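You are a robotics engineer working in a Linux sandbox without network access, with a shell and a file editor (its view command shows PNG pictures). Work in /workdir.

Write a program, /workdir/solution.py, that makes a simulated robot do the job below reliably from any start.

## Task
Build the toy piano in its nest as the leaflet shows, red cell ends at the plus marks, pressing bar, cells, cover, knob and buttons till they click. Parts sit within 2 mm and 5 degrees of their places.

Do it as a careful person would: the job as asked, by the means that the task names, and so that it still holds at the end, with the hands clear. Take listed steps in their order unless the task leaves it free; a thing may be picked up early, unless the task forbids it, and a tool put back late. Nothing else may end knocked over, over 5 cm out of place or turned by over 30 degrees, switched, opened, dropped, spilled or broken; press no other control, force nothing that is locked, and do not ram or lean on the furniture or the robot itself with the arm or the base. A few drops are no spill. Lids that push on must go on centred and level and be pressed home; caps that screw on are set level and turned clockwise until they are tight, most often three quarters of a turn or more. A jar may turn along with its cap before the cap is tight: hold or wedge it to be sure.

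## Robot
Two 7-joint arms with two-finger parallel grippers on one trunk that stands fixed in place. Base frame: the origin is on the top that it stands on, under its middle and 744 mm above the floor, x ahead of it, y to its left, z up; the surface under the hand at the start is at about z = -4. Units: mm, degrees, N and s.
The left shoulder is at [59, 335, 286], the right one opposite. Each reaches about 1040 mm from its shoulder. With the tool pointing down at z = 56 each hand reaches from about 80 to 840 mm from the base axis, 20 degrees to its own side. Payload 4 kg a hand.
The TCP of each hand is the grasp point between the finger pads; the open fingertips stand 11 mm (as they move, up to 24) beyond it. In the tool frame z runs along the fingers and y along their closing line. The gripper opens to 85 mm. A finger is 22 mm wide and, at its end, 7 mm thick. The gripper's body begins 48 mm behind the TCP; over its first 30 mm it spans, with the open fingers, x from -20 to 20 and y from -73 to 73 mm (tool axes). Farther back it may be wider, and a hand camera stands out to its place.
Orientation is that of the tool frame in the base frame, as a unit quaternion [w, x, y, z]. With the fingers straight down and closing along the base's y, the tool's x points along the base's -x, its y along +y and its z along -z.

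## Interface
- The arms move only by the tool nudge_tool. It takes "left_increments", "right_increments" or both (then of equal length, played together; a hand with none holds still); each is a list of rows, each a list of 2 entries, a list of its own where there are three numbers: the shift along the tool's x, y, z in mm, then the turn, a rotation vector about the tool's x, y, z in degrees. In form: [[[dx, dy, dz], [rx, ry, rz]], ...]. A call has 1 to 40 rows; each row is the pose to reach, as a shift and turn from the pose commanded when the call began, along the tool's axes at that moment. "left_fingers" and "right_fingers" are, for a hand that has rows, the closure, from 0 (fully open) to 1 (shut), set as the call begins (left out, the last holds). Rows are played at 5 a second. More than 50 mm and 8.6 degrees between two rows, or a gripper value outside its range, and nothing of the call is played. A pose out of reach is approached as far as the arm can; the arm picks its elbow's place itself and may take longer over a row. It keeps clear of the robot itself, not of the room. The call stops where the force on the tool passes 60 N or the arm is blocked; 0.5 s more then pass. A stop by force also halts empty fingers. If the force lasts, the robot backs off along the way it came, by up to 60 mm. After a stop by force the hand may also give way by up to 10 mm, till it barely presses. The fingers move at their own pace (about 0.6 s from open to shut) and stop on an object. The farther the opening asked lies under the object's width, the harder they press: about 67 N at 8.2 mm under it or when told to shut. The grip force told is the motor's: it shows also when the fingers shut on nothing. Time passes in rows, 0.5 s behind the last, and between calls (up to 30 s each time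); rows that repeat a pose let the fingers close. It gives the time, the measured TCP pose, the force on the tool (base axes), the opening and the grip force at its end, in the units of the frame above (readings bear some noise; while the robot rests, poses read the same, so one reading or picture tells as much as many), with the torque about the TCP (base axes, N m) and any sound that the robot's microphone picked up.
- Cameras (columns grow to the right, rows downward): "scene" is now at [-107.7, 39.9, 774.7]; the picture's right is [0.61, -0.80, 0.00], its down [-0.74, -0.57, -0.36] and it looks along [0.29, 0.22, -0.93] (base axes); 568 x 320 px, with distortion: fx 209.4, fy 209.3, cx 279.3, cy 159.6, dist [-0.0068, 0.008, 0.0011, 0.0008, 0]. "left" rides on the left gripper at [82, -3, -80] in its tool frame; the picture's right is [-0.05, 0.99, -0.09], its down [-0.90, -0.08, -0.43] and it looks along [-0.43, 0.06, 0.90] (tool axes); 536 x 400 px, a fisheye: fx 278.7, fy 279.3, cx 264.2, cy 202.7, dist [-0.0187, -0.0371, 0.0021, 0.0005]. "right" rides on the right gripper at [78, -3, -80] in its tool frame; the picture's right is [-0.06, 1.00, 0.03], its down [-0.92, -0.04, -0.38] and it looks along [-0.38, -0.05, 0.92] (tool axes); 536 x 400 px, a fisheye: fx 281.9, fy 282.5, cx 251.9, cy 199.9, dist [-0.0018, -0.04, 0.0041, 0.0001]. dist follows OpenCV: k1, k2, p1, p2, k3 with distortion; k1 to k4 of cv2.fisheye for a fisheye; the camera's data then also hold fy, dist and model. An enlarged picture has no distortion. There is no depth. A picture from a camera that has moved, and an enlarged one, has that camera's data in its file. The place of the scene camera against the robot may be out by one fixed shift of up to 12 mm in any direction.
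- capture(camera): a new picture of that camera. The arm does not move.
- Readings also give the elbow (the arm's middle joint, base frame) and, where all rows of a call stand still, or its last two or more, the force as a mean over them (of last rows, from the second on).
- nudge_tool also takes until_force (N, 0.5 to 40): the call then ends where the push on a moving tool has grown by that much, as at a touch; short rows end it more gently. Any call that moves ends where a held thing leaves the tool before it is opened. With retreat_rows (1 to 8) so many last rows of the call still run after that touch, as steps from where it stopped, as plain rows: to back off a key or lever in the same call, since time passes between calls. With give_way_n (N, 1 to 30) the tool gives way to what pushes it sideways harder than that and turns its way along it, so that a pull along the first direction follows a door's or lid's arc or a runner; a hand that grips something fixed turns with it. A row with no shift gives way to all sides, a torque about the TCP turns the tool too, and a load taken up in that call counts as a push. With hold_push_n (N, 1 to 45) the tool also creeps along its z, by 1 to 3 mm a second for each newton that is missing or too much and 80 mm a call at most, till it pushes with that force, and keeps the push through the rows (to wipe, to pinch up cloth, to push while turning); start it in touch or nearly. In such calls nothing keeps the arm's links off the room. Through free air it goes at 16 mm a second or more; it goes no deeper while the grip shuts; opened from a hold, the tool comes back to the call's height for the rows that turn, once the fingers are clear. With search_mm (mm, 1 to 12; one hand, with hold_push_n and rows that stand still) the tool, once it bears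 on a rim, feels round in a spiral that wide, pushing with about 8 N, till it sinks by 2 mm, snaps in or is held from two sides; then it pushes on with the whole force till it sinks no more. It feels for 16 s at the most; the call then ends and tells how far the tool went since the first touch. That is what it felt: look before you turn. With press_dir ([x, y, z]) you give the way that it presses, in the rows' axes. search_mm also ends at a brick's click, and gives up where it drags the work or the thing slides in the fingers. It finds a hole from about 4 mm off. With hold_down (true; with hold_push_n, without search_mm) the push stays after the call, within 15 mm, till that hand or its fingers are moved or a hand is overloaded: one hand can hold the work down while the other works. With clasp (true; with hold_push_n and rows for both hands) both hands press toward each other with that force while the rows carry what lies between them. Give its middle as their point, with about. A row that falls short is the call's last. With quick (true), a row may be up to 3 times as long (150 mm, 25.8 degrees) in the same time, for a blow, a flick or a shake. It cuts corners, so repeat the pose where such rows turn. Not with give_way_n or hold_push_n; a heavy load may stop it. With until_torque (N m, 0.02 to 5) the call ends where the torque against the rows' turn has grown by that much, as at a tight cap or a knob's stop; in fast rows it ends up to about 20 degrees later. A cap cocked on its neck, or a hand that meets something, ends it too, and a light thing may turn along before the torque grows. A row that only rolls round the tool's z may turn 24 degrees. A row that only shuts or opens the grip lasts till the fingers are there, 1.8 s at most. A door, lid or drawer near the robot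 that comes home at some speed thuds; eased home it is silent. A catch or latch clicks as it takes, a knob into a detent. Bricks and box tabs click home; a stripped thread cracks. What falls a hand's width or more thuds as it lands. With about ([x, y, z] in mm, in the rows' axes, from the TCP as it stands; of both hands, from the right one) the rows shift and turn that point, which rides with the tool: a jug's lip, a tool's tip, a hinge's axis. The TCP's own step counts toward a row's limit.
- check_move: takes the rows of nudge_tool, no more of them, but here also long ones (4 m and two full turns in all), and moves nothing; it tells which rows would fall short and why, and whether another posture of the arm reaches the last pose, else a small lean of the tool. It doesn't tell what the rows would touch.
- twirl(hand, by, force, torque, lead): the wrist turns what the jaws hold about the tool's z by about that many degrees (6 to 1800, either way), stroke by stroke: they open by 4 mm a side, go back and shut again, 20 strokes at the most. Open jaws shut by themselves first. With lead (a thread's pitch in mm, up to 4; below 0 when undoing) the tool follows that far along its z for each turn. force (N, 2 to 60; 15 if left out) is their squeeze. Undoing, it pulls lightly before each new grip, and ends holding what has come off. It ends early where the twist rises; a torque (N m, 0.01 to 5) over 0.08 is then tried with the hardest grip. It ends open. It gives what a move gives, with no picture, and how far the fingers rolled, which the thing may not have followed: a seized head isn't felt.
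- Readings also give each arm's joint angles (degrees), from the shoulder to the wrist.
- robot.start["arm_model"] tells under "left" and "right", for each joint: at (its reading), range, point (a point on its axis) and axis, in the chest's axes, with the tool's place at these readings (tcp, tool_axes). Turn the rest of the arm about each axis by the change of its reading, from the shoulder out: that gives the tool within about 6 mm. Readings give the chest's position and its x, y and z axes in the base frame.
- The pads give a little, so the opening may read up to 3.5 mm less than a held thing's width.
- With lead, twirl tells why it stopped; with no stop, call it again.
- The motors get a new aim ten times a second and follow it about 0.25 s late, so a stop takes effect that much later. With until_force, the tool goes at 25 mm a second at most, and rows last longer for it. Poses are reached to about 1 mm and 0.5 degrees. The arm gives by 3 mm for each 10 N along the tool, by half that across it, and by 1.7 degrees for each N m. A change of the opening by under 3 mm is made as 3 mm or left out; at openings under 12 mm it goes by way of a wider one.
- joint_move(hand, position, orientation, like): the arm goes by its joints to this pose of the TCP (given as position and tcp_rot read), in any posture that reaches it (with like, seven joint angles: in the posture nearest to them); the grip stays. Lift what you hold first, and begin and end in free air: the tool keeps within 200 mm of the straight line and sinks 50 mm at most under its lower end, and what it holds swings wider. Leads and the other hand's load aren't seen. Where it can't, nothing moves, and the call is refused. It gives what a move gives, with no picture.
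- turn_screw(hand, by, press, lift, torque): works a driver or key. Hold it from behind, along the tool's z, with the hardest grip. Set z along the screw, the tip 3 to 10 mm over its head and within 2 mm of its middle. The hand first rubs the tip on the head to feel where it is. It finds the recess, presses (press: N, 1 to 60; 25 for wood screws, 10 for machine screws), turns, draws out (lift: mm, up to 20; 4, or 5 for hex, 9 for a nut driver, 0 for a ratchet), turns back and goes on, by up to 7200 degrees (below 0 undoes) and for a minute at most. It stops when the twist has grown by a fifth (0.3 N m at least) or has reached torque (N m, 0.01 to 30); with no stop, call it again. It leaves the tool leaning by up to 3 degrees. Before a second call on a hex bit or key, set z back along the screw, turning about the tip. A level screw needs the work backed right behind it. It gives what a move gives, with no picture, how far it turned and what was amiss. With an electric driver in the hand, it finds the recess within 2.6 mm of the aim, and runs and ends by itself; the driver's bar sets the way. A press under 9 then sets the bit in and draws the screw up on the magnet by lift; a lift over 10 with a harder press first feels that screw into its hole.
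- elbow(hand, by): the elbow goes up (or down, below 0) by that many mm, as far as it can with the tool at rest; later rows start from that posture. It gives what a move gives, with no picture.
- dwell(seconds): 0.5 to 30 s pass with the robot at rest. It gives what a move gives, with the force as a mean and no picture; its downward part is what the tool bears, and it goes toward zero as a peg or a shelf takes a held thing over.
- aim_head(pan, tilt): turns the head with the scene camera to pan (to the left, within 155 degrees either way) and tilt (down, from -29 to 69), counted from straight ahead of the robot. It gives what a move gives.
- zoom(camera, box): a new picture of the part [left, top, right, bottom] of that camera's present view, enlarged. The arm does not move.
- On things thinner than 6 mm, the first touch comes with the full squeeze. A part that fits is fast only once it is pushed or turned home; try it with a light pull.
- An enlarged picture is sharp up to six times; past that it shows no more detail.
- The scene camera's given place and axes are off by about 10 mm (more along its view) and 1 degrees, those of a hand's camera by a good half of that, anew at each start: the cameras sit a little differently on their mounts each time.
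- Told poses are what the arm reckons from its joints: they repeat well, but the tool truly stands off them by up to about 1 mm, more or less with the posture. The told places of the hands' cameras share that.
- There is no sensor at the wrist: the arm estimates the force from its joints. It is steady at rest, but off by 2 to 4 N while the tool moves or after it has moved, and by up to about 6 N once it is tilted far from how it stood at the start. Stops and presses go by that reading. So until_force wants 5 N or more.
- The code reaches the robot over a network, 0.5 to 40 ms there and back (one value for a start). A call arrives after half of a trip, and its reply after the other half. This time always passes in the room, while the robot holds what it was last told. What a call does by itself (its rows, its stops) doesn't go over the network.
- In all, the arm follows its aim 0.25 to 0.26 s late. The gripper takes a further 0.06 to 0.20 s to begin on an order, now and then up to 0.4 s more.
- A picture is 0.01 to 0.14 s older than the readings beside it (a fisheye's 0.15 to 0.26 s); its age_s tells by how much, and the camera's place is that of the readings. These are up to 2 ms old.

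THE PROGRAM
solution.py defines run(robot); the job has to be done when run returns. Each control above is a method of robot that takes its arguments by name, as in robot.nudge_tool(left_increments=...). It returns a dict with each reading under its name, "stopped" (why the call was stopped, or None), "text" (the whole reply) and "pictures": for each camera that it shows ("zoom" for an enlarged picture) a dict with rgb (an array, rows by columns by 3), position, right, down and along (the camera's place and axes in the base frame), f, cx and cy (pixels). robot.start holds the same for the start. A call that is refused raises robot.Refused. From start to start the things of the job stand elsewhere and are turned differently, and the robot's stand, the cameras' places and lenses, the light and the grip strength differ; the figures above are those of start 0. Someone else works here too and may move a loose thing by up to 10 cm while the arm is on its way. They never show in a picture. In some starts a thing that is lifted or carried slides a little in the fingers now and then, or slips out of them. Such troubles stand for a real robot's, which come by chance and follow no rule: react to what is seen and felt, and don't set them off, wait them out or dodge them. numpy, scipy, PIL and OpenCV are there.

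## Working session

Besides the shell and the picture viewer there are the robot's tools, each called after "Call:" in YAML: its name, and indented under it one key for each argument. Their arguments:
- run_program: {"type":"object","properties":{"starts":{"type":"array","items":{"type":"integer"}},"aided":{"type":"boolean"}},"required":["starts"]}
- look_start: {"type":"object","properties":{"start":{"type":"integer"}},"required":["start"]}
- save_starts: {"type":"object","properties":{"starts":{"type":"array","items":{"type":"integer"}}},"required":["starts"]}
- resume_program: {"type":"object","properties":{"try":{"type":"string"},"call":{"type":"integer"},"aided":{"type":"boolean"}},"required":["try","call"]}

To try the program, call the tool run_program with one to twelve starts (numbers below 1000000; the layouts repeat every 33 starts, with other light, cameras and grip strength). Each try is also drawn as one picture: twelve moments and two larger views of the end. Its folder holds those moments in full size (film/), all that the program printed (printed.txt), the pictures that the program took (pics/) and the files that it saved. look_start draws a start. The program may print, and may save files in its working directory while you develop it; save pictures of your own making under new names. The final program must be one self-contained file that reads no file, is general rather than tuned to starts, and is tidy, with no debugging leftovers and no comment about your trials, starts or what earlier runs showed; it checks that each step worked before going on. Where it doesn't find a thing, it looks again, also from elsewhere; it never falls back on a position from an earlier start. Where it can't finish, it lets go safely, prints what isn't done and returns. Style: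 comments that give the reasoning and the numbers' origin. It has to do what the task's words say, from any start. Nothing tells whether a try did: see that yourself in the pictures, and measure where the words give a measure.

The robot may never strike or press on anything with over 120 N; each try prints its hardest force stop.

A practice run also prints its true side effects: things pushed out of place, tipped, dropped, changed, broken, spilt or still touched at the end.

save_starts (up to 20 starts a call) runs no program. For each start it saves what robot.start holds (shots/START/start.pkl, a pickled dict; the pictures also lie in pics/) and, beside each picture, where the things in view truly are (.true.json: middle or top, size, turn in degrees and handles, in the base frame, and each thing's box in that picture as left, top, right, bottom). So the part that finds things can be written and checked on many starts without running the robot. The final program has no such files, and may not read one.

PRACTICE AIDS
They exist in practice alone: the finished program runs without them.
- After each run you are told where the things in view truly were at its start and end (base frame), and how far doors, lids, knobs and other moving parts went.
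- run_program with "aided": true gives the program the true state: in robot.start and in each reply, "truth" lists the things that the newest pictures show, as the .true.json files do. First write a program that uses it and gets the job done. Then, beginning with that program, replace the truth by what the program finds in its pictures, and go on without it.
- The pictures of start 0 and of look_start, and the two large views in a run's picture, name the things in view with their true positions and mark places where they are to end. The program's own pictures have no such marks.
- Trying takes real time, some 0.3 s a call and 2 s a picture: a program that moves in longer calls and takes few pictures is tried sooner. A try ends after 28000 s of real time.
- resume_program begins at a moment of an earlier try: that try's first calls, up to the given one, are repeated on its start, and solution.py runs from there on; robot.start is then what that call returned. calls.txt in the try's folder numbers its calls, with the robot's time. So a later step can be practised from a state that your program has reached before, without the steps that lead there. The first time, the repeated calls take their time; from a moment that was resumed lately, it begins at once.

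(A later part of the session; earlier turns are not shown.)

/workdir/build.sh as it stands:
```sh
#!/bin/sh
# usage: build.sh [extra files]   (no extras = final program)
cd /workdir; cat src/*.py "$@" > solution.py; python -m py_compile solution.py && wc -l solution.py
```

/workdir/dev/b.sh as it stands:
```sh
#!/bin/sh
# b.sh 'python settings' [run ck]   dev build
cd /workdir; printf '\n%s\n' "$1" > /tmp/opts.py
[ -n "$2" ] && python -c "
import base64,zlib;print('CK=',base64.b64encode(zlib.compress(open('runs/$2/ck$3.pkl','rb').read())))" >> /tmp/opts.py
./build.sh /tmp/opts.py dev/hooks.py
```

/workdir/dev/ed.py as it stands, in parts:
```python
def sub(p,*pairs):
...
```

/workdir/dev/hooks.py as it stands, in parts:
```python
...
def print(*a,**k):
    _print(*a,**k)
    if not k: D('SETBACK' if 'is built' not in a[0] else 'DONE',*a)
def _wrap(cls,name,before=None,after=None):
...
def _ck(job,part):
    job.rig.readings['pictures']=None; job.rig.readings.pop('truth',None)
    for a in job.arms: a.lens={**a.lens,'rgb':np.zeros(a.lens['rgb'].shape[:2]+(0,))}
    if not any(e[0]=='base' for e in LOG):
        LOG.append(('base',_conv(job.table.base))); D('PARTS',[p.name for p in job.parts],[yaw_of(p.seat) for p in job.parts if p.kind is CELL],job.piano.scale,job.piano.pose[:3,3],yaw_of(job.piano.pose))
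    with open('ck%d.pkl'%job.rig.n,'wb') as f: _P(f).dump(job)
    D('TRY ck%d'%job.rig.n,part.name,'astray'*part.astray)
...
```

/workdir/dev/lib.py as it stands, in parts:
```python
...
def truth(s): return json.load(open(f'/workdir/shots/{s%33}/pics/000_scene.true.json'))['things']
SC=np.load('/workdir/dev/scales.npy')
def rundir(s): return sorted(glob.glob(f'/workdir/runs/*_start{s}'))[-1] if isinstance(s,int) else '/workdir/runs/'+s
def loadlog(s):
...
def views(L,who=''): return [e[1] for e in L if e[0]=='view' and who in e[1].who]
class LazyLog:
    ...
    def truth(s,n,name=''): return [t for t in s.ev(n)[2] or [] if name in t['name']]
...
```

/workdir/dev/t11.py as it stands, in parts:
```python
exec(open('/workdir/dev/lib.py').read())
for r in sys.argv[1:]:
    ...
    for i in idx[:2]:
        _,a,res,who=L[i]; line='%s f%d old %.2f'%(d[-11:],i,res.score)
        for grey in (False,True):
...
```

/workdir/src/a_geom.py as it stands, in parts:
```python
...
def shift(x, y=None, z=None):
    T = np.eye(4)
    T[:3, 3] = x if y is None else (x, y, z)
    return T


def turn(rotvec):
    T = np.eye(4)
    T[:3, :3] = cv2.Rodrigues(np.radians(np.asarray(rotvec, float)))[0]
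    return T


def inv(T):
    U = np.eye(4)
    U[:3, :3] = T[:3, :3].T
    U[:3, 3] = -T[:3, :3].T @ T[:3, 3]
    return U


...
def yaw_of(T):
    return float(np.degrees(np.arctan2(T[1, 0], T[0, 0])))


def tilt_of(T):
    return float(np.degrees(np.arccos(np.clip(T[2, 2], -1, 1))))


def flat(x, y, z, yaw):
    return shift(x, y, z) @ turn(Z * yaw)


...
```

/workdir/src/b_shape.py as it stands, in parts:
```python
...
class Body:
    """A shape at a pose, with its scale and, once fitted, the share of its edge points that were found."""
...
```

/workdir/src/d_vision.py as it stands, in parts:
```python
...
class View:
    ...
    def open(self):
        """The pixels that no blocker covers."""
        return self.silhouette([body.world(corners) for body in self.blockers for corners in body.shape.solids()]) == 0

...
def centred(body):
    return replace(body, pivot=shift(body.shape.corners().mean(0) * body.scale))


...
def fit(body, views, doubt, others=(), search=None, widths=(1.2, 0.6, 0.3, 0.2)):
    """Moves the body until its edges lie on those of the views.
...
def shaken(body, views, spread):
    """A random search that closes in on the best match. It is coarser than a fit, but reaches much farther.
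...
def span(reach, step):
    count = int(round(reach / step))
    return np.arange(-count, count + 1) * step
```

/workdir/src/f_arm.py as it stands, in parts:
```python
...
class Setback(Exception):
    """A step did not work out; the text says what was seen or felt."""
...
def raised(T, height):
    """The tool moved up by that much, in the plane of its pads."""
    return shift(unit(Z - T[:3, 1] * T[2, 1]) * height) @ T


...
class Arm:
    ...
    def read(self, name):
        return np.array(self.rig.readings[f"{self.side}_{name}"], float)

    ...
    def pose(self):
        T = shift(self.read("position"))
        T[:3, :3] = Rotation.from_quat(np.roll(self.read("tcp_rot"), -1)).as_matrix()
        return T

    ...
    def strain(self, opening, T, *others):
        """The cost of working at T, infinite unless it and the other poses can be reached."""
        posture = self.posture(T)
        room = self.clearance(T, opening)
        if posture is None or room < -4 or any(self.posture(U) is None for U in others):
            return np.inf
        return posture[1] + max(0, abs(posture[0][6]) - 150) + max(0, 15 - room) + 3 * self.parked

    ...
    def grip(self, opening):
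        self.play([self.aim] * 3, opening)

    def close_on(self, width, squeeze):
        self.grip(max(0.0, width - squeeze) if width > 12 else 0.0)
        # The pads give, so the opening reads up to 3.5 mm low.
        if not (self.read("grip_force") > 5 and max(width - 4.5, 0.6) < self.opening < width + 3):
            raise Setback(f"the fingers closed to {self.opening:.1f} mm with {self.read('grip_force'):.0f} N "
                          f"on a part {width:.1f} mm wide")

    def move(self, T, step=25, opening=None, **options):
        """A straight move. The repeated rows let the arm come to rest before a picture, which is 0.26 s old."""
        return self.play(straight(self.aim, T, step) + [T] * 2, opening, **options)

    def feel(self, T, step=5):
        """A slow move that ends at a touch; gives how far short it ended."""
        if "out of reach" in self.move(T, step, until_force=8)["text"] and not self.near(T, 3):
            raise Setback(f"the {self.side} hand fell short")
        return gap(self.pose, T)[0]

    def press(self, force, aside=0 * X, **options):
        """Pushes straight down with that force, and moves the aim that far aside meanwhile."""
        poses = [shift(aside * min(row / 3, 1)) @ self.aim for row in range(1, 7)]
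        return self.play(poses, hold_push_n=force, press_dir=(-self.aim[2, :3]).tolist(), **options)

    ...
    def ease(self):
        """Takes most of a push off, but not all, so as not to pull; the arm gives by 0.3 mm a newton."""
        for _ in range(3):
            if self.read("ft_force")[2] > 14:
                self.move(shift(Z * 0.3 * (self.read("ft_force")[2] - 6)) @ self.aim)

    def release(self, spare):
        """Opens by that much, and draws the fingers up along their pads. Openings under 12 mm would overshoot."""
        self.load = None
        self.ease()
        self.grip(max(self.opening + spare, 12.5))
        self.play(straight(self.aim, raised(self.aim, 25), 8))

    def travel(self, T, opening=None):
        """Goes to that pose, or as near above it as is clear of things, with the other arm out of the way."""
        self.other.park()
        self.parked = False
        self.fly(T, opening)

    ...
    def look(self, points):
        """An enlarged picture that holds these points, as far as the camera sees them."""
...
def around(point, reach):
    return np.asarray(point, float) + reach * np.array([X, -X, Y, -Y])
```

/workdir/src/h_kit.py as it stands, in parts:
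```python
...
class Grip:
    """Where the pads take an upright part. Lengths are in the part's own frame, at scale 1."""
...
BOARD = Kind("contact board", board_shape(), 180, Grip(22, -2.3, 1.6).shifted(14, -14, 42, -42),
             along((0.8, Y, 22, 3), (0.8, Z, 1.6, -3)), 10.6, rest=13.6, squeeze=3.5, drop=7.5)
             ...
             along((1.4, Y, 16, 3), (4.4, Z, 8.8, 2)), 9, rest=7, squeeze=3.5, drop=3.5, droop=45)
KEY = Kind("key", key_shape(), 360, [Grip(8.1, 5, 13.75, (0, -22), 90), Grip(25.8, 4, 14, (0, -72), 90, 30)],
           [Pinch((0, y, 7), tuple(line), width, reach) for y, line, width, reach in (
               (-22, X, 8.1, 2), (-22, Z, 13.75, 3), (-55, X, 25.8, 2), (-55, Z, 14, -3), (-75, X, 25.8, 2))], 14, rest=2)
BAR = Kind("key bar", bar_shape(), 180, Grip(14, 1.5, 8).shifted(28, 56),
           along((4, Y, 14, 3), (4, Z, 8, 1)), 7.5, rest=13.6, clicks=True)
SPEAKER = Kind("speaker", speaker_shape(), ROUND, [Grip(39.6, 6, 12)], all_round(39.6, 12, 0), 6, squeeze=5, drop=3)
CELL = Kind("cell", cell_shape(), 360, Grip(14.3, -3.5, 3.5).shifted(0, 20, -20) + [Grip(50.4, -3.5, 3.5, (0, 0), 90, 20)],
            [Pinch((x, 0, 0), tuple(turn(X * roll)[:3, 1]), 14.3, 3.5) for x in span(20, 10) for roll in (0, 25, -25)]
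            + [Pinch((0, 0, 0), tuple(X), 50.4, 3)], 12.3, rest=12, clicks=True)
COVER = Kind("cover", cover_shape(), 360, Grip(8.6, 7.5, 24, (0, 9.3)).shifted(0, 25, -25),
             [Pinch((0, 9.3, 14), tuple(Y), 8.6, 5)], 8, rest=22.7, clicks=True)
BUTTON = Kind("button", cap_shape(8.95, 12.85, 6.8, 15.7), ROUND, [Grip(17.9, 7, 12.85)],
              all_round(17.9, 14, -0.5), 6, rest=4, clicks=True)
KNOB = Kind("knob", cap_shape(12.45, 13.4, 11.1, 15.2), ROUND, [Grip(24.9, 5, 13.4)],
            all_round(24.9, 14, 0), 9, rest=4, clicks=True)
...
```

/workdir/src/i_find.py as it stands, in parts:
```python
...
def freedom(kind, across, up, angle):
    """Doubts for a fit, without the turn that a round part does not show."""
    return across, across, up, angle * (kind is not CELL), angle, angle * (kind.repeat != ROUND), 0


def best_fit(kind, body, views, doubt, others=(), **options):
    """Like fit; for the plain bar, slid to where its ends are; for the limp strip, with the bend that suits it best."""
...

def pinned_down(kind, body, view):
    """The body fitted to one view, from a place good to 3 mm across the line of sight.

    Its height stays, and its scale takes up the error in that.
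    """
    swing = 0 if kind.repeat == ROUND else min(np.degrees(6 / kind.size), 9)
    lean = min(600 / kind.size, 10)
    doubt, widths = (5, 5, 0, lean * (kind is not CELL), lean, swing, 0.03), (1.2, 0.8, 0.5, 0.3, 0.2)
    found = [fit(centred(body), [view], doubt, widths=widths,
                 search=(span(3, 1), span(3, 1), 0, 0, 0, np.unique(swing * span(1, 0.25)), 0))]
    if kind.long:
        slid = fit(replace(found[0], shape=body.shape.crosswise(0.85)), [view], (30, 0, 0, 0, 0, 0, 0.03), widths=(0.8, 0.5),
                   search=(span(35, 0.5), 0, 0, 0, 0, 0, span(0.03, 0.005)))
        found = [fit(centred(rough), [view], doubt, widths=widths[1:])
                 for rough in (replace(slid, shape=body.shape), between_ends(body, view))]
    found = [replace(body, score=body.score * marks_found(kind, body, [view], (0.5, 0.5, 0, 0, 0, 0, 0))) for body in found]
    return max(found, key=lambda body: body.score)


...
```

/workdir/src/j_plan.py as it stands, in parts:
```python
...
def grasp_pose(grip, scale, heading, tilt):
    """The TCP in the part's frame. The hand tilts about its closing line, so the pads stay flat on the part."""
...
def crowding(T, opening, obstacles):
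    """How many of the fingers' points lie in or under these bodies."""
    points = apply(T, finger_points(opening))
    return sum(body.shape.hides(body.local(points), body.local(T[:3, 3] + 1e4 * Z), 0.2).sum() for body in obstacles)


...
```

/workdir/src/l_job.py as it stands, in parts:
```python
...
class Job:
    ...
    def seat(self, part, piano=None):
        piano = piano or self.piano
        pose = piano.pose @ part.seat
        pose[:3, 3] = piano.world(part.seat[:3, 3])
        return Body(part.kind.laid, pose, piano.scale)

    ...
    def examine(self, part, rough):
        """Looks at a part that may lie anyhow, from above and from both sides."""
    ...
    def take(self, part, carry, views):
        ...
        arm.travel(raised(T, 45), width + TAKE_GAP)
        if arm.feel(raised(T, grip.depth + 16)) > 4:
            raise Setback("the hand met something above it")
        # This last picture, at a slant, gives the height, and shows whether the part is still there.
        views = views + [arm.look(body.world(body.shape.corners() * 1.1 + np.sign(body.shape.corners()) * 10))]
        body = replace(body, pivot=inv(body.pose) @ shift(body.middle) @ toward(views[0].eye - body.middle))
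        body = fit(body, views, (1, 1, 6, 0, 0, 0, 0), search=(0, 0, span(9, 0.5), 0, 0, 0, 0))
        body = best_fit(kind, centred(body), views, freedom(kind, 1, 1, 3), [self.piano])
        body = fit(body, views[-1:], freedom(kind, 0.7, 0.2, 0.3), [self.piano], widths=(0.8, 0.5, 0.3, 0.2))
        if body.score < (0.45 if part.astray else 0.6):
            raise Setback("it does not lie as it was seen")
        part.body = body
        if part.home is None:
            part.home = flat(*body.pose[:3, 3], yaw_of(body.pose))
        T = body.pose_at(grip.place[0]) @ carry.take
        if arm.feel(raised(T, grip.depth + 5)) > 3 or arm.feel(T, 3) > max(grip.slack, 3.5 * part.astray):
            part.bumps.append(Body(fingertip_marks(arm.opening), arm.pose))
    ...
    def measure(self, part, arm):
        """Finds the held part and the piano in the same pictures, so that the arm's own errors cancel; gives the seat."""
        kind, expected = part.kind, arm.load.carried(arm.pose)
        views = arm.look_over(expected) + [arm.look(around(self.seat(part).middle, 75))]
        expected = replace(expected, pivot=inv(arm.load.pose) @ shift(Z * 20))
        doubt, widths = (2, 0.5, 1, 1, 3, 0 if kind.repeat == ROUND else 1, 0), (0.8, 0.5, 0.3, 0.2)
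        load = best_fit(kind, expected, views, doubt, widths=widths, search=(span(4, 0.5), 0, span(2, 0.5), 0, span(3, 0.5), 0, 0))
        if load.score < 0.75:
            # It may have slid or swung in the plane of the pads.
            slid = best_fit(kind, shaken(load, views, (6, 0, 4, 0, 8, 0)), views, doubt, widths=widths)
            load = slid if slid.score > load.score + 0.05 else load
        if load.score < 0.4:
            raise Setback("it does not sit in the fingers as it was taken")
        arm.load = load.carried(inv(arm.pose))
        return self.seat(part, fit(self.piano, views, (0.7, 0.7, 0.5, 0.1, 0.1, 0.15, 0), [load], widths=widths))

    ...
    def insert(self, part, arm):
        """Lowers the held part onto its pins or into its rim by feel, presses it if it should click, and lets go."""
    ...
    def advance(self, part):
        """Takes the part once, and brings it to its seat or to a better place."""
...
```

View /workdir/v/a.png

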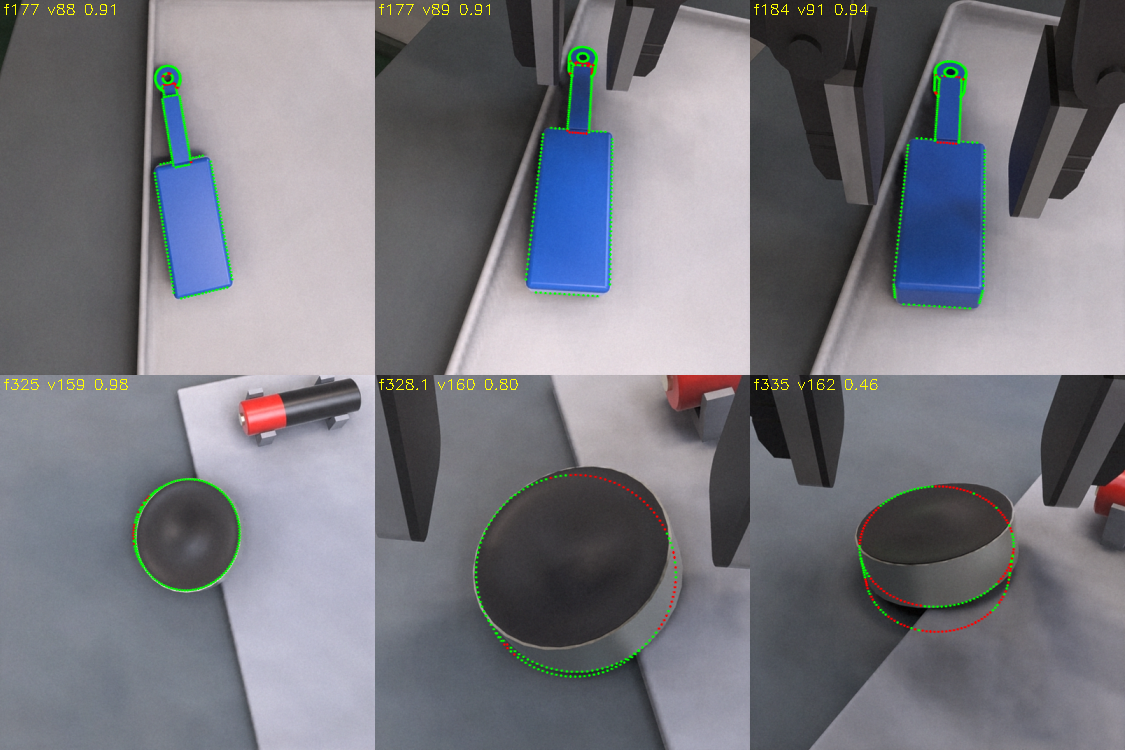

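```bash
cd /workdir && cat > dev/t12.py <<'E'
exec(open('/workdir/dev/lib.py').read())
kinds={len(k.shape.rows):k for k in (BOARD,KEY,BAR,SPEAKER,CELL,COVER,BUTTON,KNOB)}
for r in sys.argv[1:]:
  for d in sorted(glob.glob('/workdir/runs/'+r+'*')):
    L=LazyLog(os.path.basename(d))
    for i,e in enumerate(L.raw):
      if e[0]=='fit' and 'best_fit<take' in e[3] and e[2]['score']<0.82 and len(e[2]['shape']['rows']) in kinds and len(e[1]['views'])==2:
        _,a,res,who=L[i]; kind=kinds[len(res.shape.rows)]; views=a['views']
        swing=min(1000/kind.size,15)
        start=centred(replace(res,pose=flat(*res.pose[:3,3],yaw_of(res.pose))))
        f=best_fit(kind,shaken(start,views,np.array(freedom(kind,2,5,swing)[:6])*(1,1,1,1,1,.3)),views,a['doubt'],a['others'])
        t=[t for t in L.truth(views[-1].n) if np.linalg.norm(t['centre']-res.middle)<15]
        print(d[-11:],i,kind.name,'old %.2f'%res.score,res.count,'new %.2f'%f.score,f.count,*[('| %.1f %.0f'%(np.linalg.norm(b.middle-t[0]['centre']),tilt_of(b.pose))) for b in (res,f) if t],'| true tilt',t and t[0]['tilt'])
E
python dev/t12.py 024 018 017 | awk '{ if ($0 ~ /old/) print }' | head -70
```

```text
024_start17 139 key old 0.81 614 new 0.81 614 | 0.9 1 | 0.8 1 | true tilt 0
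024_start17 239 key bar old 0.78 729 new 0.79 736 | 4.1 3 | 2.7 4 | true tilt 0
024_start18 79 key old 0.69 612 new 0.68 612 | 2.1 2 | 2.2 2 | true tilt 0
024_start18 139 key old 0.75 581 new 0.82 578 | 2.2 4 | 1.7 1 | true tilt 0
024_start18 239 key bar old 0.76 768 new 0.79 768 | 1.7 3 | 1.1 2 | true tilt 0
024_start23 77 key old 0.74 606 new 0.69 610 | 1.8 1 | 1.7 1 | true tilt 0
024_start23 245 key bar old 0.80 677 new 0.83 677 | 0.2 7 | 2.3 5 | true tilt 0
024_start23 336 knob old 0.58 521 new 0.46 573 | true tilt []
024_start26 38 contact board old 0.76 867 new 0.76 867 | 1.2 1 | 1.2 1 | true tilt 0
024_start26 78 key old 0.52 620 new 0.47 606 | true tilt []
024_start26 144 key old 0.69 572 new 0.69 638 | 0.7 1 | 0.7 2 | true tilt 0
024_start26 224 key old 0.82 606 new 0.82 606 | 0.5 0 | 0.5 0 | true tilt 0
024_start26 374 button old 0.82 379 new 0.82 379 | true tilt []
024_start38 78 key old 0.67 623 new 0.64 649 | 1.0 0 | 0.3 4 | true tilt 0
024_start38 158 key old 0.61 649 new 0.67 621 | 4.5 1 | 0.8 1 | true tilt 0
024_start38 199 key old 0.78 644 new 0.75 637 | 1.2 3 | 1.7 3 | true tilt 0
024_start38 219 key old 0.58 658 new 0.63 654 | 0.9 1 | 0.5 3 | true tilt 0
024_start38 272 cell old 0.70 450 new 0.71 450 | 1.2 0 | 1.0 0 | true tilt 13
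024_start38 352 button old 0.70 382 new 0.70 383 | true tilt []
024_start40 119 key old 0.71 606 new 0.70 573 | 0.9 1 | 1.0 1 | true tilt 0
024_start40 159 key old 0.65 572 new 0.63 604 | 0.7 0 | 1.0 2 | true tilt 0
024_start40 219 key old 0.69 642 new 0.72 604 | 1.1 0 | 1.1 0 | true tilt 0
024_start40 239 key bar old 0.79 730 new 0.80 739 | 0.7 1 | 0.9 1 | true tilt 0
024_start49 77 key old 0.59 572 new 0.59 571 | 0.8 0 | 0.8 1 | true tilt 0
024_start49 251 key old 0.82 577 new 0.82 577 | 0.8 1 | 0.8 1 | true tilt 0
024_start49 273 key old 0.77 641 new 0.77 641 | 1.3 1 | 1.2 1 | true tilt 0
024_start49 279 key old 0.82 609 new 0.83 580 | 0.8 1 | 0.8 0 | true tilt 0
024_start49 328 speaker old 0.80 330 new 0.92 373 | 4.3 21 | 1.3 15 | true tilt 14
024_start49 334 speaker old 0.61 355 new 0.91 384 | 6.2 13 | 0.7 14 | true tilt 14
024_start49 340 speaker old 0.72 338 new 0.93 376 | 1.7 6 | 0.5 15 | true tilt 14
018_start10 119 key old 0.67 570 new 0.67 571 | 1.5 1 | 1.5 1 | true tilt 0
018_start10 159 key old 0.81 577 new 0.81 577 | 1.2 2 | 1.2 2 | true tilt 0
018_start10 199 key old 0.63 581 new 0.65 581 | 1.1 1 | 0.9 1 | true tilt 0
018_start10 296 cell old 0.60 415 new 0.60 415 | 2.1 1 | 2.1 1 | true tilt 13
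018_start13 79 key old 0.65 580 new 0.65 580 | 0.5 1 | 0.5 1 | true tilt 0
018_start13 179 key old 0.77 577 new 0.77 577 | 0.5 1 | 0.5 1 | true tilt 0
018_start13 239 key bar old 0.81 768 new 0.81 776 | 1.0 0 | 1.0 2 | true tilt 0
018_start13 426 button old 0.71 384 new 0.71 384 | true tilt []
018_start15 78 key old 0.74 626 new 0.74 627 | 0.8 0 | 0.8 0 | true tilt 0
018_start15 164 key old 0.76 538 new 0.76 538 | 1.4 1 | 1.3 1 | true tilt 0
018_start15 184 key old 0.81 634 new 0.82 633 | 1.2 0 | 1.3 1 | true tilt 0
018_start25 212 key old 0.79 611 new 0.79 611 | 1.0 1 | 1.0 1 | true tilt 0
018_start25 238 key old 0.67 545 new 0.68 545 | 0.4 1 | 0.4 1 | true tilt 0
018_start25 379 button old 0.81 381 new 0.81 381 | true tilt []
018_start29 284 key old 0.79 606 new 0.77 574 | 1.1 0 | 1.1 1 | true tilt 0
018_start29 351 cell old 0.81 445 new 0.82 444 | 1.5 0 | 1.5 0 | true tilt 0
018_start29 423 button old 0.77 382 new 0.77 382 | true tilt []
018_start30 204 key old 0.76 578 new 0.86 636 | 2.3 4 | 0.6 0 | true tilt 0
018_start30 224 key old 0.70 638 new 0.70 606 | 1.3 3 | 1.4 3 | true tilt 0
/018_start6 123 key old 0.68 604 new 0.68 604 | 1.6 2 | 1.6 2 | true tilt 0
/018_start6 243 key bar old 0.82 776 new 0.81 768 | 1.3 3 | 1.4 1 | true tilt 0
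/018_start9 216 key old 0.48 660 new 0.42 609 | true tilt []
/018_start9 242 key old 0.81 616 new 0.81 616 | 0.6 1 | 0.6 1 | true tilt 0
017_start14 141 key old 0.74 588 new 0.74 587 | 0.8 1 | 0.8 1 | true tilt 0
017_start14 181 key old 0.61 603 new 0.61 604 | 0.6 1 | 0.5 1 | true tilt 0
017_start14 201 key old 0.70 605 new 0.70 605 | 1.1 1 | 1.1 1 | true tilt 0
017_start14 241 key bar old 0.77 718 new 0.80 722 | 2.9 3 | 0.7 4 | true tilt 5
017_start14 299 cell old 0.80 449 new 0.79 449 | 0.8 0 | 0.8 0 | true tilt 13
017_start21 215 key old 0.81 685 new 0.80 685 | 0.8 1 | 1.0 2 | true tilt 0
017_start21 337 cell old 0.80 456 new 0.83 450 | 2.4 3 | 1.0 2 | true tilt 41
017_start27 121 key old 0.72 648 new 0.72 647 | 1.4 0 | 1.3 0 | true tilt 0
017_start27 141 key old 0.80 640 new 0.80 640 | 0.5 1 | 0.4 1 | true tilt 0
017_start27 147 key old 0.78 645 new 0.78 645 | 1.2 2 | 1.1 1 | true tilt 0
017_start27 161 key old 0.80 645 new 0.80 644 | 1.4 1 | 1.4 1 | true tilt 0
017_start27 197 key old 0.61 646 new 0.62 645 | 0.4 0 | 0.4 0 | true tilt 0
017_start27 237 key old 0.75 605 new 0.74 605 | 1.3 1 | 1.3 1 | true tilt 0
017_start27 257 key old 0.73 646 new 0.73 582 | 1.3 1 | 1.3 1 | true tilt 0
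017_start27 344 cell old 0.80 457 new 0.80 457 | 0.8 10 | 0.8 10 | true tilt 16
017_start29 37 contact board old 0.69 732 new 0.66 809 | 1.0 1 | 1.1 4 | true tilt 0
/017_start3 120 key old 0.71 609 new 0.71 609 | 1.4 0 | 1.4 1 | true tilt 0
```

```bash
cd /workdir && cat > /tmp/e.py <<'E'
import sys; sys.path.insert(0,'/workdir/dev')
from ed import sub
sub('i_find.py','''def pinned_down(''','''def second_opinion(kind, body, start, spread, views, doubt, others=()):
    """A poor fit may have caught on the wrong edges; a wider search from the start replaces it if that is clearly better."""
    if body.score > 0.85:
        return body
    other = best_fit(kind, shaken(start, views, spread), views, doubt, others, widths=(0.8, 0.5, 0.3, 0.2))
    return other if other.score > body.score + 0.04 else body


def pinned_down(''')
sub('l_job.py','''        if load.score < 0.75:.....        if load.score < 0.4:''','''        # It may have slid or swung in the plane of the pads.
        load = second_opinion(kind, load, load, (6, 0, 4, 0, 8, 0), views, doubt)
''','''        body = fit(body, views[-1:], freedom(kind, 0.7''','''        if not part.astray:
            # From above alone, a part that leans on something may seem to lean the other way.
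            level = replace(body, pose=flat(*body.pose[:3, 3], yaw_of(body.pose)))
            spread = np.multiply(freedom(kind, 2, 5, min(1000 / kind.size, 15))[:6], (1, 1, 1, 1, 1, 0.3))
            body = second_opinion(kind, body, level, spread, views, freedom(kind, 1, 1, 3), [self.piano])
        body = fit(body, views[-1:], freedom(kind, 0.7''')
sub('h_kit.py','''[Grip(8.1, 5, 13.75, (0, -22), 90), Grip(25.8, 4, 14, (0, -72), 90, 30)],''','''
           [Grip(8.1, 5, 13.75, (0, -22), 90, slack=4), Grip(25.8, 4, 14, (0, -72), 90, 30, slack=5)],''',
'360, \n','360,\n','[Grip(24.9, 5, 13.4)]','[Grip(24.9, 5, 13.4, slack=3.5)]','Grip(8.6, 7.5, 24, (0, 9.3))','Grip(8.6, 7.5, 24, (0, 9.3), slack=4)')
E
python /tmp/e.py; dev/b.sh 'UPTO=1
def resumed(job):
    part=job.parts[0]
    for tilt in (15,12,17,15,12,17,15):
        try:
            views=job.examine(part,part.body)
            best=None
            for arm in job.arms:
                for yaw in (0,180):
                    g=turn(Z*yaw)@grasp_pose(BOARD.grips[0],part.body.scale,0,tilt); T=part.body.pose@g
                    c=arm.strain(30,T,shift(Z*70)@T)+30*arm.parked
                    if best is None or c<best.cost: best=Carry(c,Manner(arm,BOARD.grips[0],0,tilt),g,g)
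            arm=best.manner.arm
            job.take(part,best,views)
            P=part.body.pose; T=arm.aim
            arm.travel(shift(60,40,0)@T); arm.travel(T)
            print("tilt",tilt,"held",arm.opening,arm.read("grip_force"))
            job.set_aside(part,arm,P)
        except Setback as e:
            print("tilt",tilt,e); arm.load=None; arm.release(8)
' 023_start30 64; tail -3 runs/023_start30/calls.txt | cut -c1-100; grep -n "^6[345]\b" runs/023_start30/calls.txt | cut -c1-100
```

```text
2658 solution.py
124 278.1 s elbow
125 281.4 s nudge_tool
126 282.6 s elbow
63:63 159.2 s nudge_tool
64:64 160.6 s nudge_tool
65:65 164.7 s nudge_tool
```

Call:
resume_program:
  try: "023_start30"
  call: 64

```text
start 30: the program ran to its end; ended at 493 s after 161 calls; force stops 0; side effects: none; picture: runs/025_start30/film.png
truly, at the start (base frame, mm): contact board middle [470.0, 140.0, 11.0], turned 76.0 degrees; dome strip middle [519.0, 137.0, 12.0], turned -97.0 degrees; red piano key middle [341.0, 510.0, 7.0], turned 21.0 degrees; orange piano key middle [370.0, 349.0, 7.0], turned 98.0 degrees; yellow piano key middle [506.0, 360.0, 7.0], turned 101.0 degrees; green piano key middle [457.0, 431.0, 7.0], turned 149.0 degrees; teal piano key middle [544.0, 671.0, 3.0], turned -64.0 degrees; blue piano key middle [734.0, 372.0, 3.0], turned -114.0 degrees; purple piano key middle [372.0, 434.0, 7.0], turned -83.0 degrees; pink piano key middle [202.0, 350.0, 3.0], turned -179.0 degrees; large speaker middle [583.0, -174.0, 3.0], turned -117.0 degrees; key bar middle [575.0, 121.0, 14.0], turned 87.0 degrees; dry cell middle [436.0, -26.0, 3.0], turned 60.0 degrees; dry cell middle [389.0, -176.0, 13.0], turned 99.0 degrees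; dry cell middle [358.0, -297.0, 3.0], turned 102.0 degrees; piano cover middle [196.0, -132.0, 19.0], turned -76.0 degrees
truly, at the end (base frame, mm): contact board middle [310.0, -112.0, -3.0], turned -91.0 degrees; dome strip middle [519.0, 137.0, 12.0], turned -97.0 degrees; red piano key middle [341.0, 510.0, 7.0], turned 21.0 degrees; orange piano key middle [370.0, 349.0, 7.0], turned 98.0 degrees; yellow piano key middle [506.0, 360.0, 7.0], turned 101.0 degrees; green piano key middle [457.0, 431.0, 7.0], turned 149.0 degrees; teal piano key middle [544.0, 671.0, 3.0], turned -64.0 degrees; blue piano key middle [734.0, 372.0, 3.0], turned -114.0 degrees; purple piano key middle [372.0, 434.0, 7.0], turned -83.0 degrees; pink piano key middle [202.0, 350.0, 3.0], turned -179.0 degrees; large speaker middle [583.0, -174.0, 3.0], turned -117.0 degrees; key bar middle [575.0, 121.0, 14.0], turned 87.0 degrees; dry cell middle [436.0, -26.0, 3.0], turned 60.0 degrees; dry cell middle [389.0, -176.0, 13.0], turned 99.0 degrees; dry cell middle [358.0, -297.0, 3.0], turned 102.0 degrees; piano cover middle [196.0, -132.0, 19.0], turned -76.0 degrees
tilt 15 held 20.4 17.9
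tilt 12 held 20.4 22.2
tilt 17 held 20.4 15.2
tilt 15 held 20.4 23.3
tilt 12 held 20.4 17.7
tilt 17 held 20.4 16.6
tilt 15 held 20.4 16.5
tilt 15 it slipped out of the fingers
```

```bash
cd /workdir && grep -n "def gripper_shape" -B12 -A28 src/c_models.py; dev/b.sh 'UPTO=1
def resumed(job):
    part=job.parts[0]; P=job.piano
    for tilt,gapr,force in ((13,0.6,14),(13,0.0,20),(13,1.5,20)):
        try:
            views=job.examine(part,part.body)
            b=part.body; E=inv(P.pose)@b.pose; print("board in base",E[:3,3]/P.scale,yaw_of(E))
            arm=job.arms[0]; best=None
            for yaw in (0,180):
                for x in span(30,1):
                    g=turn(Z*yaw)@grasp_pose(replace(BOARD.grips[0],place=(x,0),tips=0),b.scale,0,tilt); T=b.pose@g
                    T=shift(-P.pose[:3,1]*(4-gapr))@T
                    c=arm.strain(30,T,shift(Z*70)@T)+sum(crowding(shift(P.pose[:3,0]*d+Z)@T,31,[P]) for d in span(2,0.5))
                    if best is None or c<best[0]: best=(c,T,x,yaw)
            c,T,x,yaw=best; print(c,x,yaw,(inv(P.pose)@T)[:3,3])
            arm.travel(raised(T,45),31); arm.feel(raised(T,25)); print("short",arm.feel(raised(T,-1),2)-1,(inv(P.pose)@arm.pose)[:3,3],arm.opening)
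            arm.press(force); print("pressed",(inv(P.pose)@arm.pose)[:3,3],arm.opening,arm.read("ft_force"))
            arm.close_on(23,3.5); arm.load=Body(BOARD.laid,inv(arm.pose)@b.pose,b.scale)
            arm.ease(); arm.move(raised(arm.aim,12),4); print("held",arm.opening,arm.read("grip_force"))
            arm.feel(raised(arm.aim,-10),2); arm.release(3.5)
        except Setback as e:
            print("tilt",tilt,e); arm.load=None; arm.release(4)
' 024_start20 64
```

```text
188-        s.circle(on_panel(x, y), r)
189-    s.line((0, 7, 0), (209.5, 7, 0), step=2)
190-    s.line((209.5, 7, 0), (209.5, 100, 0), step=2)
191-    s.box((-210, 0, -3), (210, 305, -1), edges=False)
192-    return s
193-
194-
195-def fingertip(opening):
196-    """How far the tips stand beyond the TCP: the pads swing on links 57.5 mm long."""
197-    return np.sqrt(57.49 ** 2 - (opening / 2 - 5.6) ** 2) - 33.0
198-
199-
200:def gripper_shape(opening):
201-    """The pads (22 x 37.3 x 6.6 mm) with their edges, and rough solids for the rest, in the tool frame."""
202-    s = Shape(0.8)
203-    tip = fingertip(opening)
204-    for g in (-1, 1):
205-        def slab(half_x, y0, y1, z0, z1):
206-            a, b = sorted(g * (opening / 2 + y) for y in (y0, y1))
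207-            s.box((-half_x, a, tip - z1), (half_x, b, tip - z0), edges=False)
208-
209-        slab(10.9, 0, 6.6, 0, 37.3)
210-        slab(8, 6.6, 13.2, 7.5, 45)
211-        slab(19, 1.5, 17, 40, 100)
212-        slab(14, 10, 42, 40, 100)
213-        face, seam, back = (g * (opening / 2 + y) for y in (0, 1.57, 6.6))
214-        for x, y, n1, n2 in ((10.9, face, X, -g * Y), (10.9, seam, X, X), (10.9, back, X, g * Y),
215-                             (-10.9, face, -X, -g * Y)):
216-            s.line((x, y, tip - 37.3), (x, y, tip - 4), n1, n2)
217-        s.line((-7, face, tip), (7, face, tip), Z, -g * Y, step=0.5)
218-        s.line((-10.9, face, tip - 37.3), (10.9, face, tip - 37.3), -Z, -g * Y)
219-        s.line((10.9, face, tip - 37.3), (10.9, back, tip - 37.3), -Z, X, step=0.5)
220-    s.box((-20, -32, -100), (20, 32, -55), edges=False)
221-    s.box((-38, -45, -95), (38, 45, -75), edges=False)
222-    return s
223-
224-
2660 solution.py
```

Call:
resume_program:
  try: "024_start20"
  call: 64

```text
start 20: the program ran to its end; ended at 189 s after 6 calls; force stops 0; side effects: none; picture: runs/026_start20/film.png
truly, at the start (base frame, mm): contact board middle [536.0, 343.0, 12.0], turned 74.0 degrees; dome strip middle [581.0, 335.0, 14.0], turned -103.0 degrees; red piano key middle [478.0, 746.0, 9.0], turned 18.0 degrees; orange piano key middle [606.0, 656.0, 9.0], turned -89.0 degrees; yellow piano key middle [541.0, 554.0, 9.0], turned 59.0 degrees; green piano key middle [413.0, 633.0, 9.0], turned 115.0 degrees; teal piano key middle [564.0, 826.0, 5.0], turned -103.0 degrees; blue piano key middle [267.0, 713.0, 5.0], turned 10.0 degrees; purple piano key middle [724.0, 592.0, 5.0], turned 85.0 degrees; pink piano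 key middle [421.0, 576.0, 9.0], turned 78.0 degrees; large speaker middle [605.0, 31.0, 5.0], turned 39.0 degrees; key bar middle [627.0, 333.0, 16.0], turned -102.0 degrees; dry cell middle [353.0, 128.0, 6.0], turned 78.0 degrees; dry cell middle [418.0, 44.0, 16.0], turned 77.0 degrees; dry cell middle [333.0, -116.0, 5.0], turned -39.0 degrees; piano cover middle [235.0, 75.0, 23.0], turned -92.0 degrees
truly, at the end (base frame, mm): contact board middle [387.0, 387.0, 22.0], turned 77.0 degrees; dome strip middle [581.0, 335.0, 14.0], turned -103.0 degrees; red piano key middle [478.0, 746.0, 9.0], turned 18.0 degrees; orange piano key middle [606.0, 656.0, 9.0], turned -89.0 degrees; yellow piano key middle [541.0, 554.0, 9.0], turned 59.0 degrees; green piano key middle [413.0, 633.0, 9.0], turned 115.0 degrees; teal piano key middle [564.0, 826.0, 5.0], turned -103.0 degrees; blue piano key middle [267.0, 713.0, 5.0], turned 10.0 degrees; purple piano key middle [724.0, 592.0, 5.0], turned 85.0 degrees; pink piano key middle [421.0, 576.0, 9.0], turned 78.0 degrees; large speaker middle [605.0, 31.0, 5.0], turned 39.0 degrees; key bar middle [627.0, 333.0, 16.0], turned -102.0 degrees; dry cell middle [353.0, 128.0, 6.0], turned 78.0 degrees; dry cell middle [418.0, 44.0, 16.0], turned 77.0 degrees; dry cell middle [333.0, -116.0, 5.0], turned -39.0 degrees; piano cover middle [235.0, 75.0, 23.0], turned -92.0 degrees
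board in base [ -6.09 -28.64  11.64] -179.98325725588583
0 -26 0 [ 21.91 -33.07  34.85]
TypeError: argument of type 'numpy.int64' is not iterable
```

```bash
cd /workdir && sed -i "s/'is built' not in a\[0\]/'is built' not in str(a[0])/" dev/hooks.py; cat > /tmp/x.py <<'E'
UPTO=1
def resumed(job):
    part=job.parts[0]; P=job.piano
    def insert(self,part,arm):
        pose=P.pose@shift(np.array([0,-29.3,13.5])*P.scale); T=pose@inv(arm.load.pose)
        arm.travel(shift(Z*30)@T); arm.move(shift(Z*18)@T); seat=self.measure(part,arm)
        pose=seat.pose@shift(np.array([0,72-29.2,9])*P.scale); T=pose@inv(arm.load.pose)
        print("short",arm.feel(T,2)); part.body=replace(arm.load,pose=pose@shift(Z*-11)); arm.load=None; arm.grip(arm.opening+4); arm.move(raised(arm.aim,40)); part.astray=True; raise Setback("laid")
    Job.insert=insert
    with suppress(Setback): job.advance(part)
    _ck(job,part)
    for tilt,gapr,force in ((13,0.6,14),(13,0.0,20),(13,1.5,20)):
        try:
            views=job.examine(part,part.body)
            b=part.body; E=inv(P.pose)@b.pose; print("board in base",E[:3,3]/P.scale,yaw_of(E),tilt_of(E))
            arm=job.arms[0]; best=None; w=22*b.scale
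            for yaw in (0,180):
                for x in span(30,1):
                    g=turn(Z*yaw)@grasp_pose(replace(BOARD.grips[0],place=(x,0),tips=0),b.scale,0,tilt); T=b.pose@g
                    T=shift(-P.pose[:3,1]*(4-gapr))@T
                    c=arm.strain(30,T,shift(Z*70)@T)+sum(crowding(shift(P.pose[:3,0]*d+Z)@T,w+8,[P]) for d in span(2,0.5))
                    if best is None or c<best[0]: best=(c,T,x,yaw)
            c,T,x,yaw=best; print(c,x,yaw,(inv(P.pose)@T)[:3,3])
            arm.travel(raised(T,45),w+8); arm.feel(raised(T,25)); print("short",arm.feel(raised(T,-1),2)-1,(inv(P.pose)@arm.pose)[:3,3],arm.opening)
            arm.press(force); print("pressed",(inv(P.pose)@arm.pose)[:3,3],arm.opening,arm.read("ft_force")); arm.look(around(T[:3,3]-15*Z,30))
            arm.close_on(w,3.5); arm.load=Body(BOARD.laid,inv(arm.pose)@b.pose,b.scale)
            arm.ease(); arm.move(raised(arm.aim,12),4); print("held",arm.opening,arm.read("grip_force"))
            arm.feel(raised(arm.aim,-10),2); arm.release(3.5)
        except Setback as e:
            print("tilt",tilt,e); arm.load=None; arm.release(4)
E
dev/b.sh "$(cat /tmp/x.py)" 018_start30 47
```

```text
2667 solution.py
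```

Call:
resume_program:
  try: "018_start30"
  call: 47

```text
start 30: the program ran to its end; ended at 288 s after 71 calls; force stops 0; side effects: none; picture: runs/027_start30/film.png
truly, at the start (base frame, mm): contact board middle [470.0, 140.0, 11.0], turned 76.0 degrees; dome strip middle [519.0, 137.0, 12.0], turned -97.0 degrees; red piano key middle [341.0, 510.0, 7.0], turned 21.0 degrees; orange piano key middle [370.0, 349.0, 7.0], turned 98.0 degrees; yellow piano key middle [506.0, 360.0, 7.0], turned 101.0 degrees; green piano key middle [457.0, 431.0, 7.0], turned 149.0 degrees; teal piano key middle [544.0, 671.0, 3.0], turned -64.0 degrees; blue piano key middle [734.0, 372.0, 3.0], turned -114.0 degrees; purple piano key middle [372.0, 434.0, 7.0], turned -83.0 degrees; pink piano key middle [202.0, 350.0, 3.0], turned -179.0 degrees; large speaker middle [583.0, -174.0, 3.0], turned -117.0 degrees; key bar middle [575.0, 121.0, 14.0], turned 87.0 degrees; dry cell middle [436.0, -26.0, 3.0], turned 60.0 degrees; dry cell middle [389.0, -176.0, 13.0], turned 99.0 degrees; dry cell middle [358.0, -297.0, 3.0], turned 102.0 degrees; piano cover middle [196.0, -132.0, 19.0], turned -76.0 degrees
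truly, at the end (base frame, mm): contact board middle [331.0, 166.0, 8.0], turned 83.0 degrees; dome strip middle [519.0, 137.0, 12.0], turned -97.0 degrees; red piano key middle [341.0, 510.0, 7.0], turned 21.0 degrees; orange piano key middle [370.0, 349.0, 7.0], turned 98.0 degrees; yellow piano key middle [506.0, 360.0, 7.0], turned 101.0 degrees; green piano key middle [457.0, 431.0, 7.0], turned 149.0 degrees; teal piano key middle [544.0, 671.0, 3.0], turned -64.0 degrees; blue piano key middle [734.0, 372.0, 3.0], turned -114.0 degrees; purple piano key middle [372.0, 434.0, 7.0], turned -83.0 degrees; pink piano key middle [202.0, 350.0, 3.0], turned -179.0 degrees; large speaker middle [583.0, -174.0, 3.0], turned -117.0 degrees; key bar middle [575.0, 121.0, 14.0], turned 87.0 degrees; dry cell middle [436.0, -26.0, 3.0], turned 60.0 degrees; dry cell middle [389.0, -176.0, 13.0], turned 99.0 degrees; dry cell middle [358.0, -297.0, 3.0], turned 102.0 degrees; piano cover middle [196.0, -132.0, 19.0], turned -76.0 degrees
short 0.9089358402538382
board in base [  0.45 -27.92   0.15] 0.5350735214304835 0.33684469894410235
76 -20 180 [ 17.85 -29.83  25.63]
short 5.039888137996082 [ 17.7  -30.1   30.66] 28.6
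pressed [ 17.7  -30.1   30.46] 28.6 [-1.   4.1 15.5]
tilt 13 the fingers closed to 17.3 mm with 0 N on a part 20.8 mm wide
board in base [  0.95 -27.06   0.19] -179.40608941666292 0.7745911115282063
67 9 0 [ -9.11 -30.08  25.63]
short 4.990190720387295 [ -9.93 -30.2   30.56] 29.2
pressed [ -9.93 -30.2   30.16] 29.2 [-2.   4.8 20.1]
tilt 13 the fingers closed to 17.3 mm with 0 N on a part 20.8 mm wide
board in base [  1.09 -26.78  -0.27] -179.45781459082372 1.1011690221428188
188 -22 180 [-18.36 -28.54  25.18]
short 5.054763672348331 [-17.91 -29.33  30.16] 29.2
pressed [-17.97 -28.83  29.86] 29.2 [-3.8  1.3 21.3]
tilt 13 the fingers closed to 17.7 mm with 2 N on a part 20.8 mm wide
```

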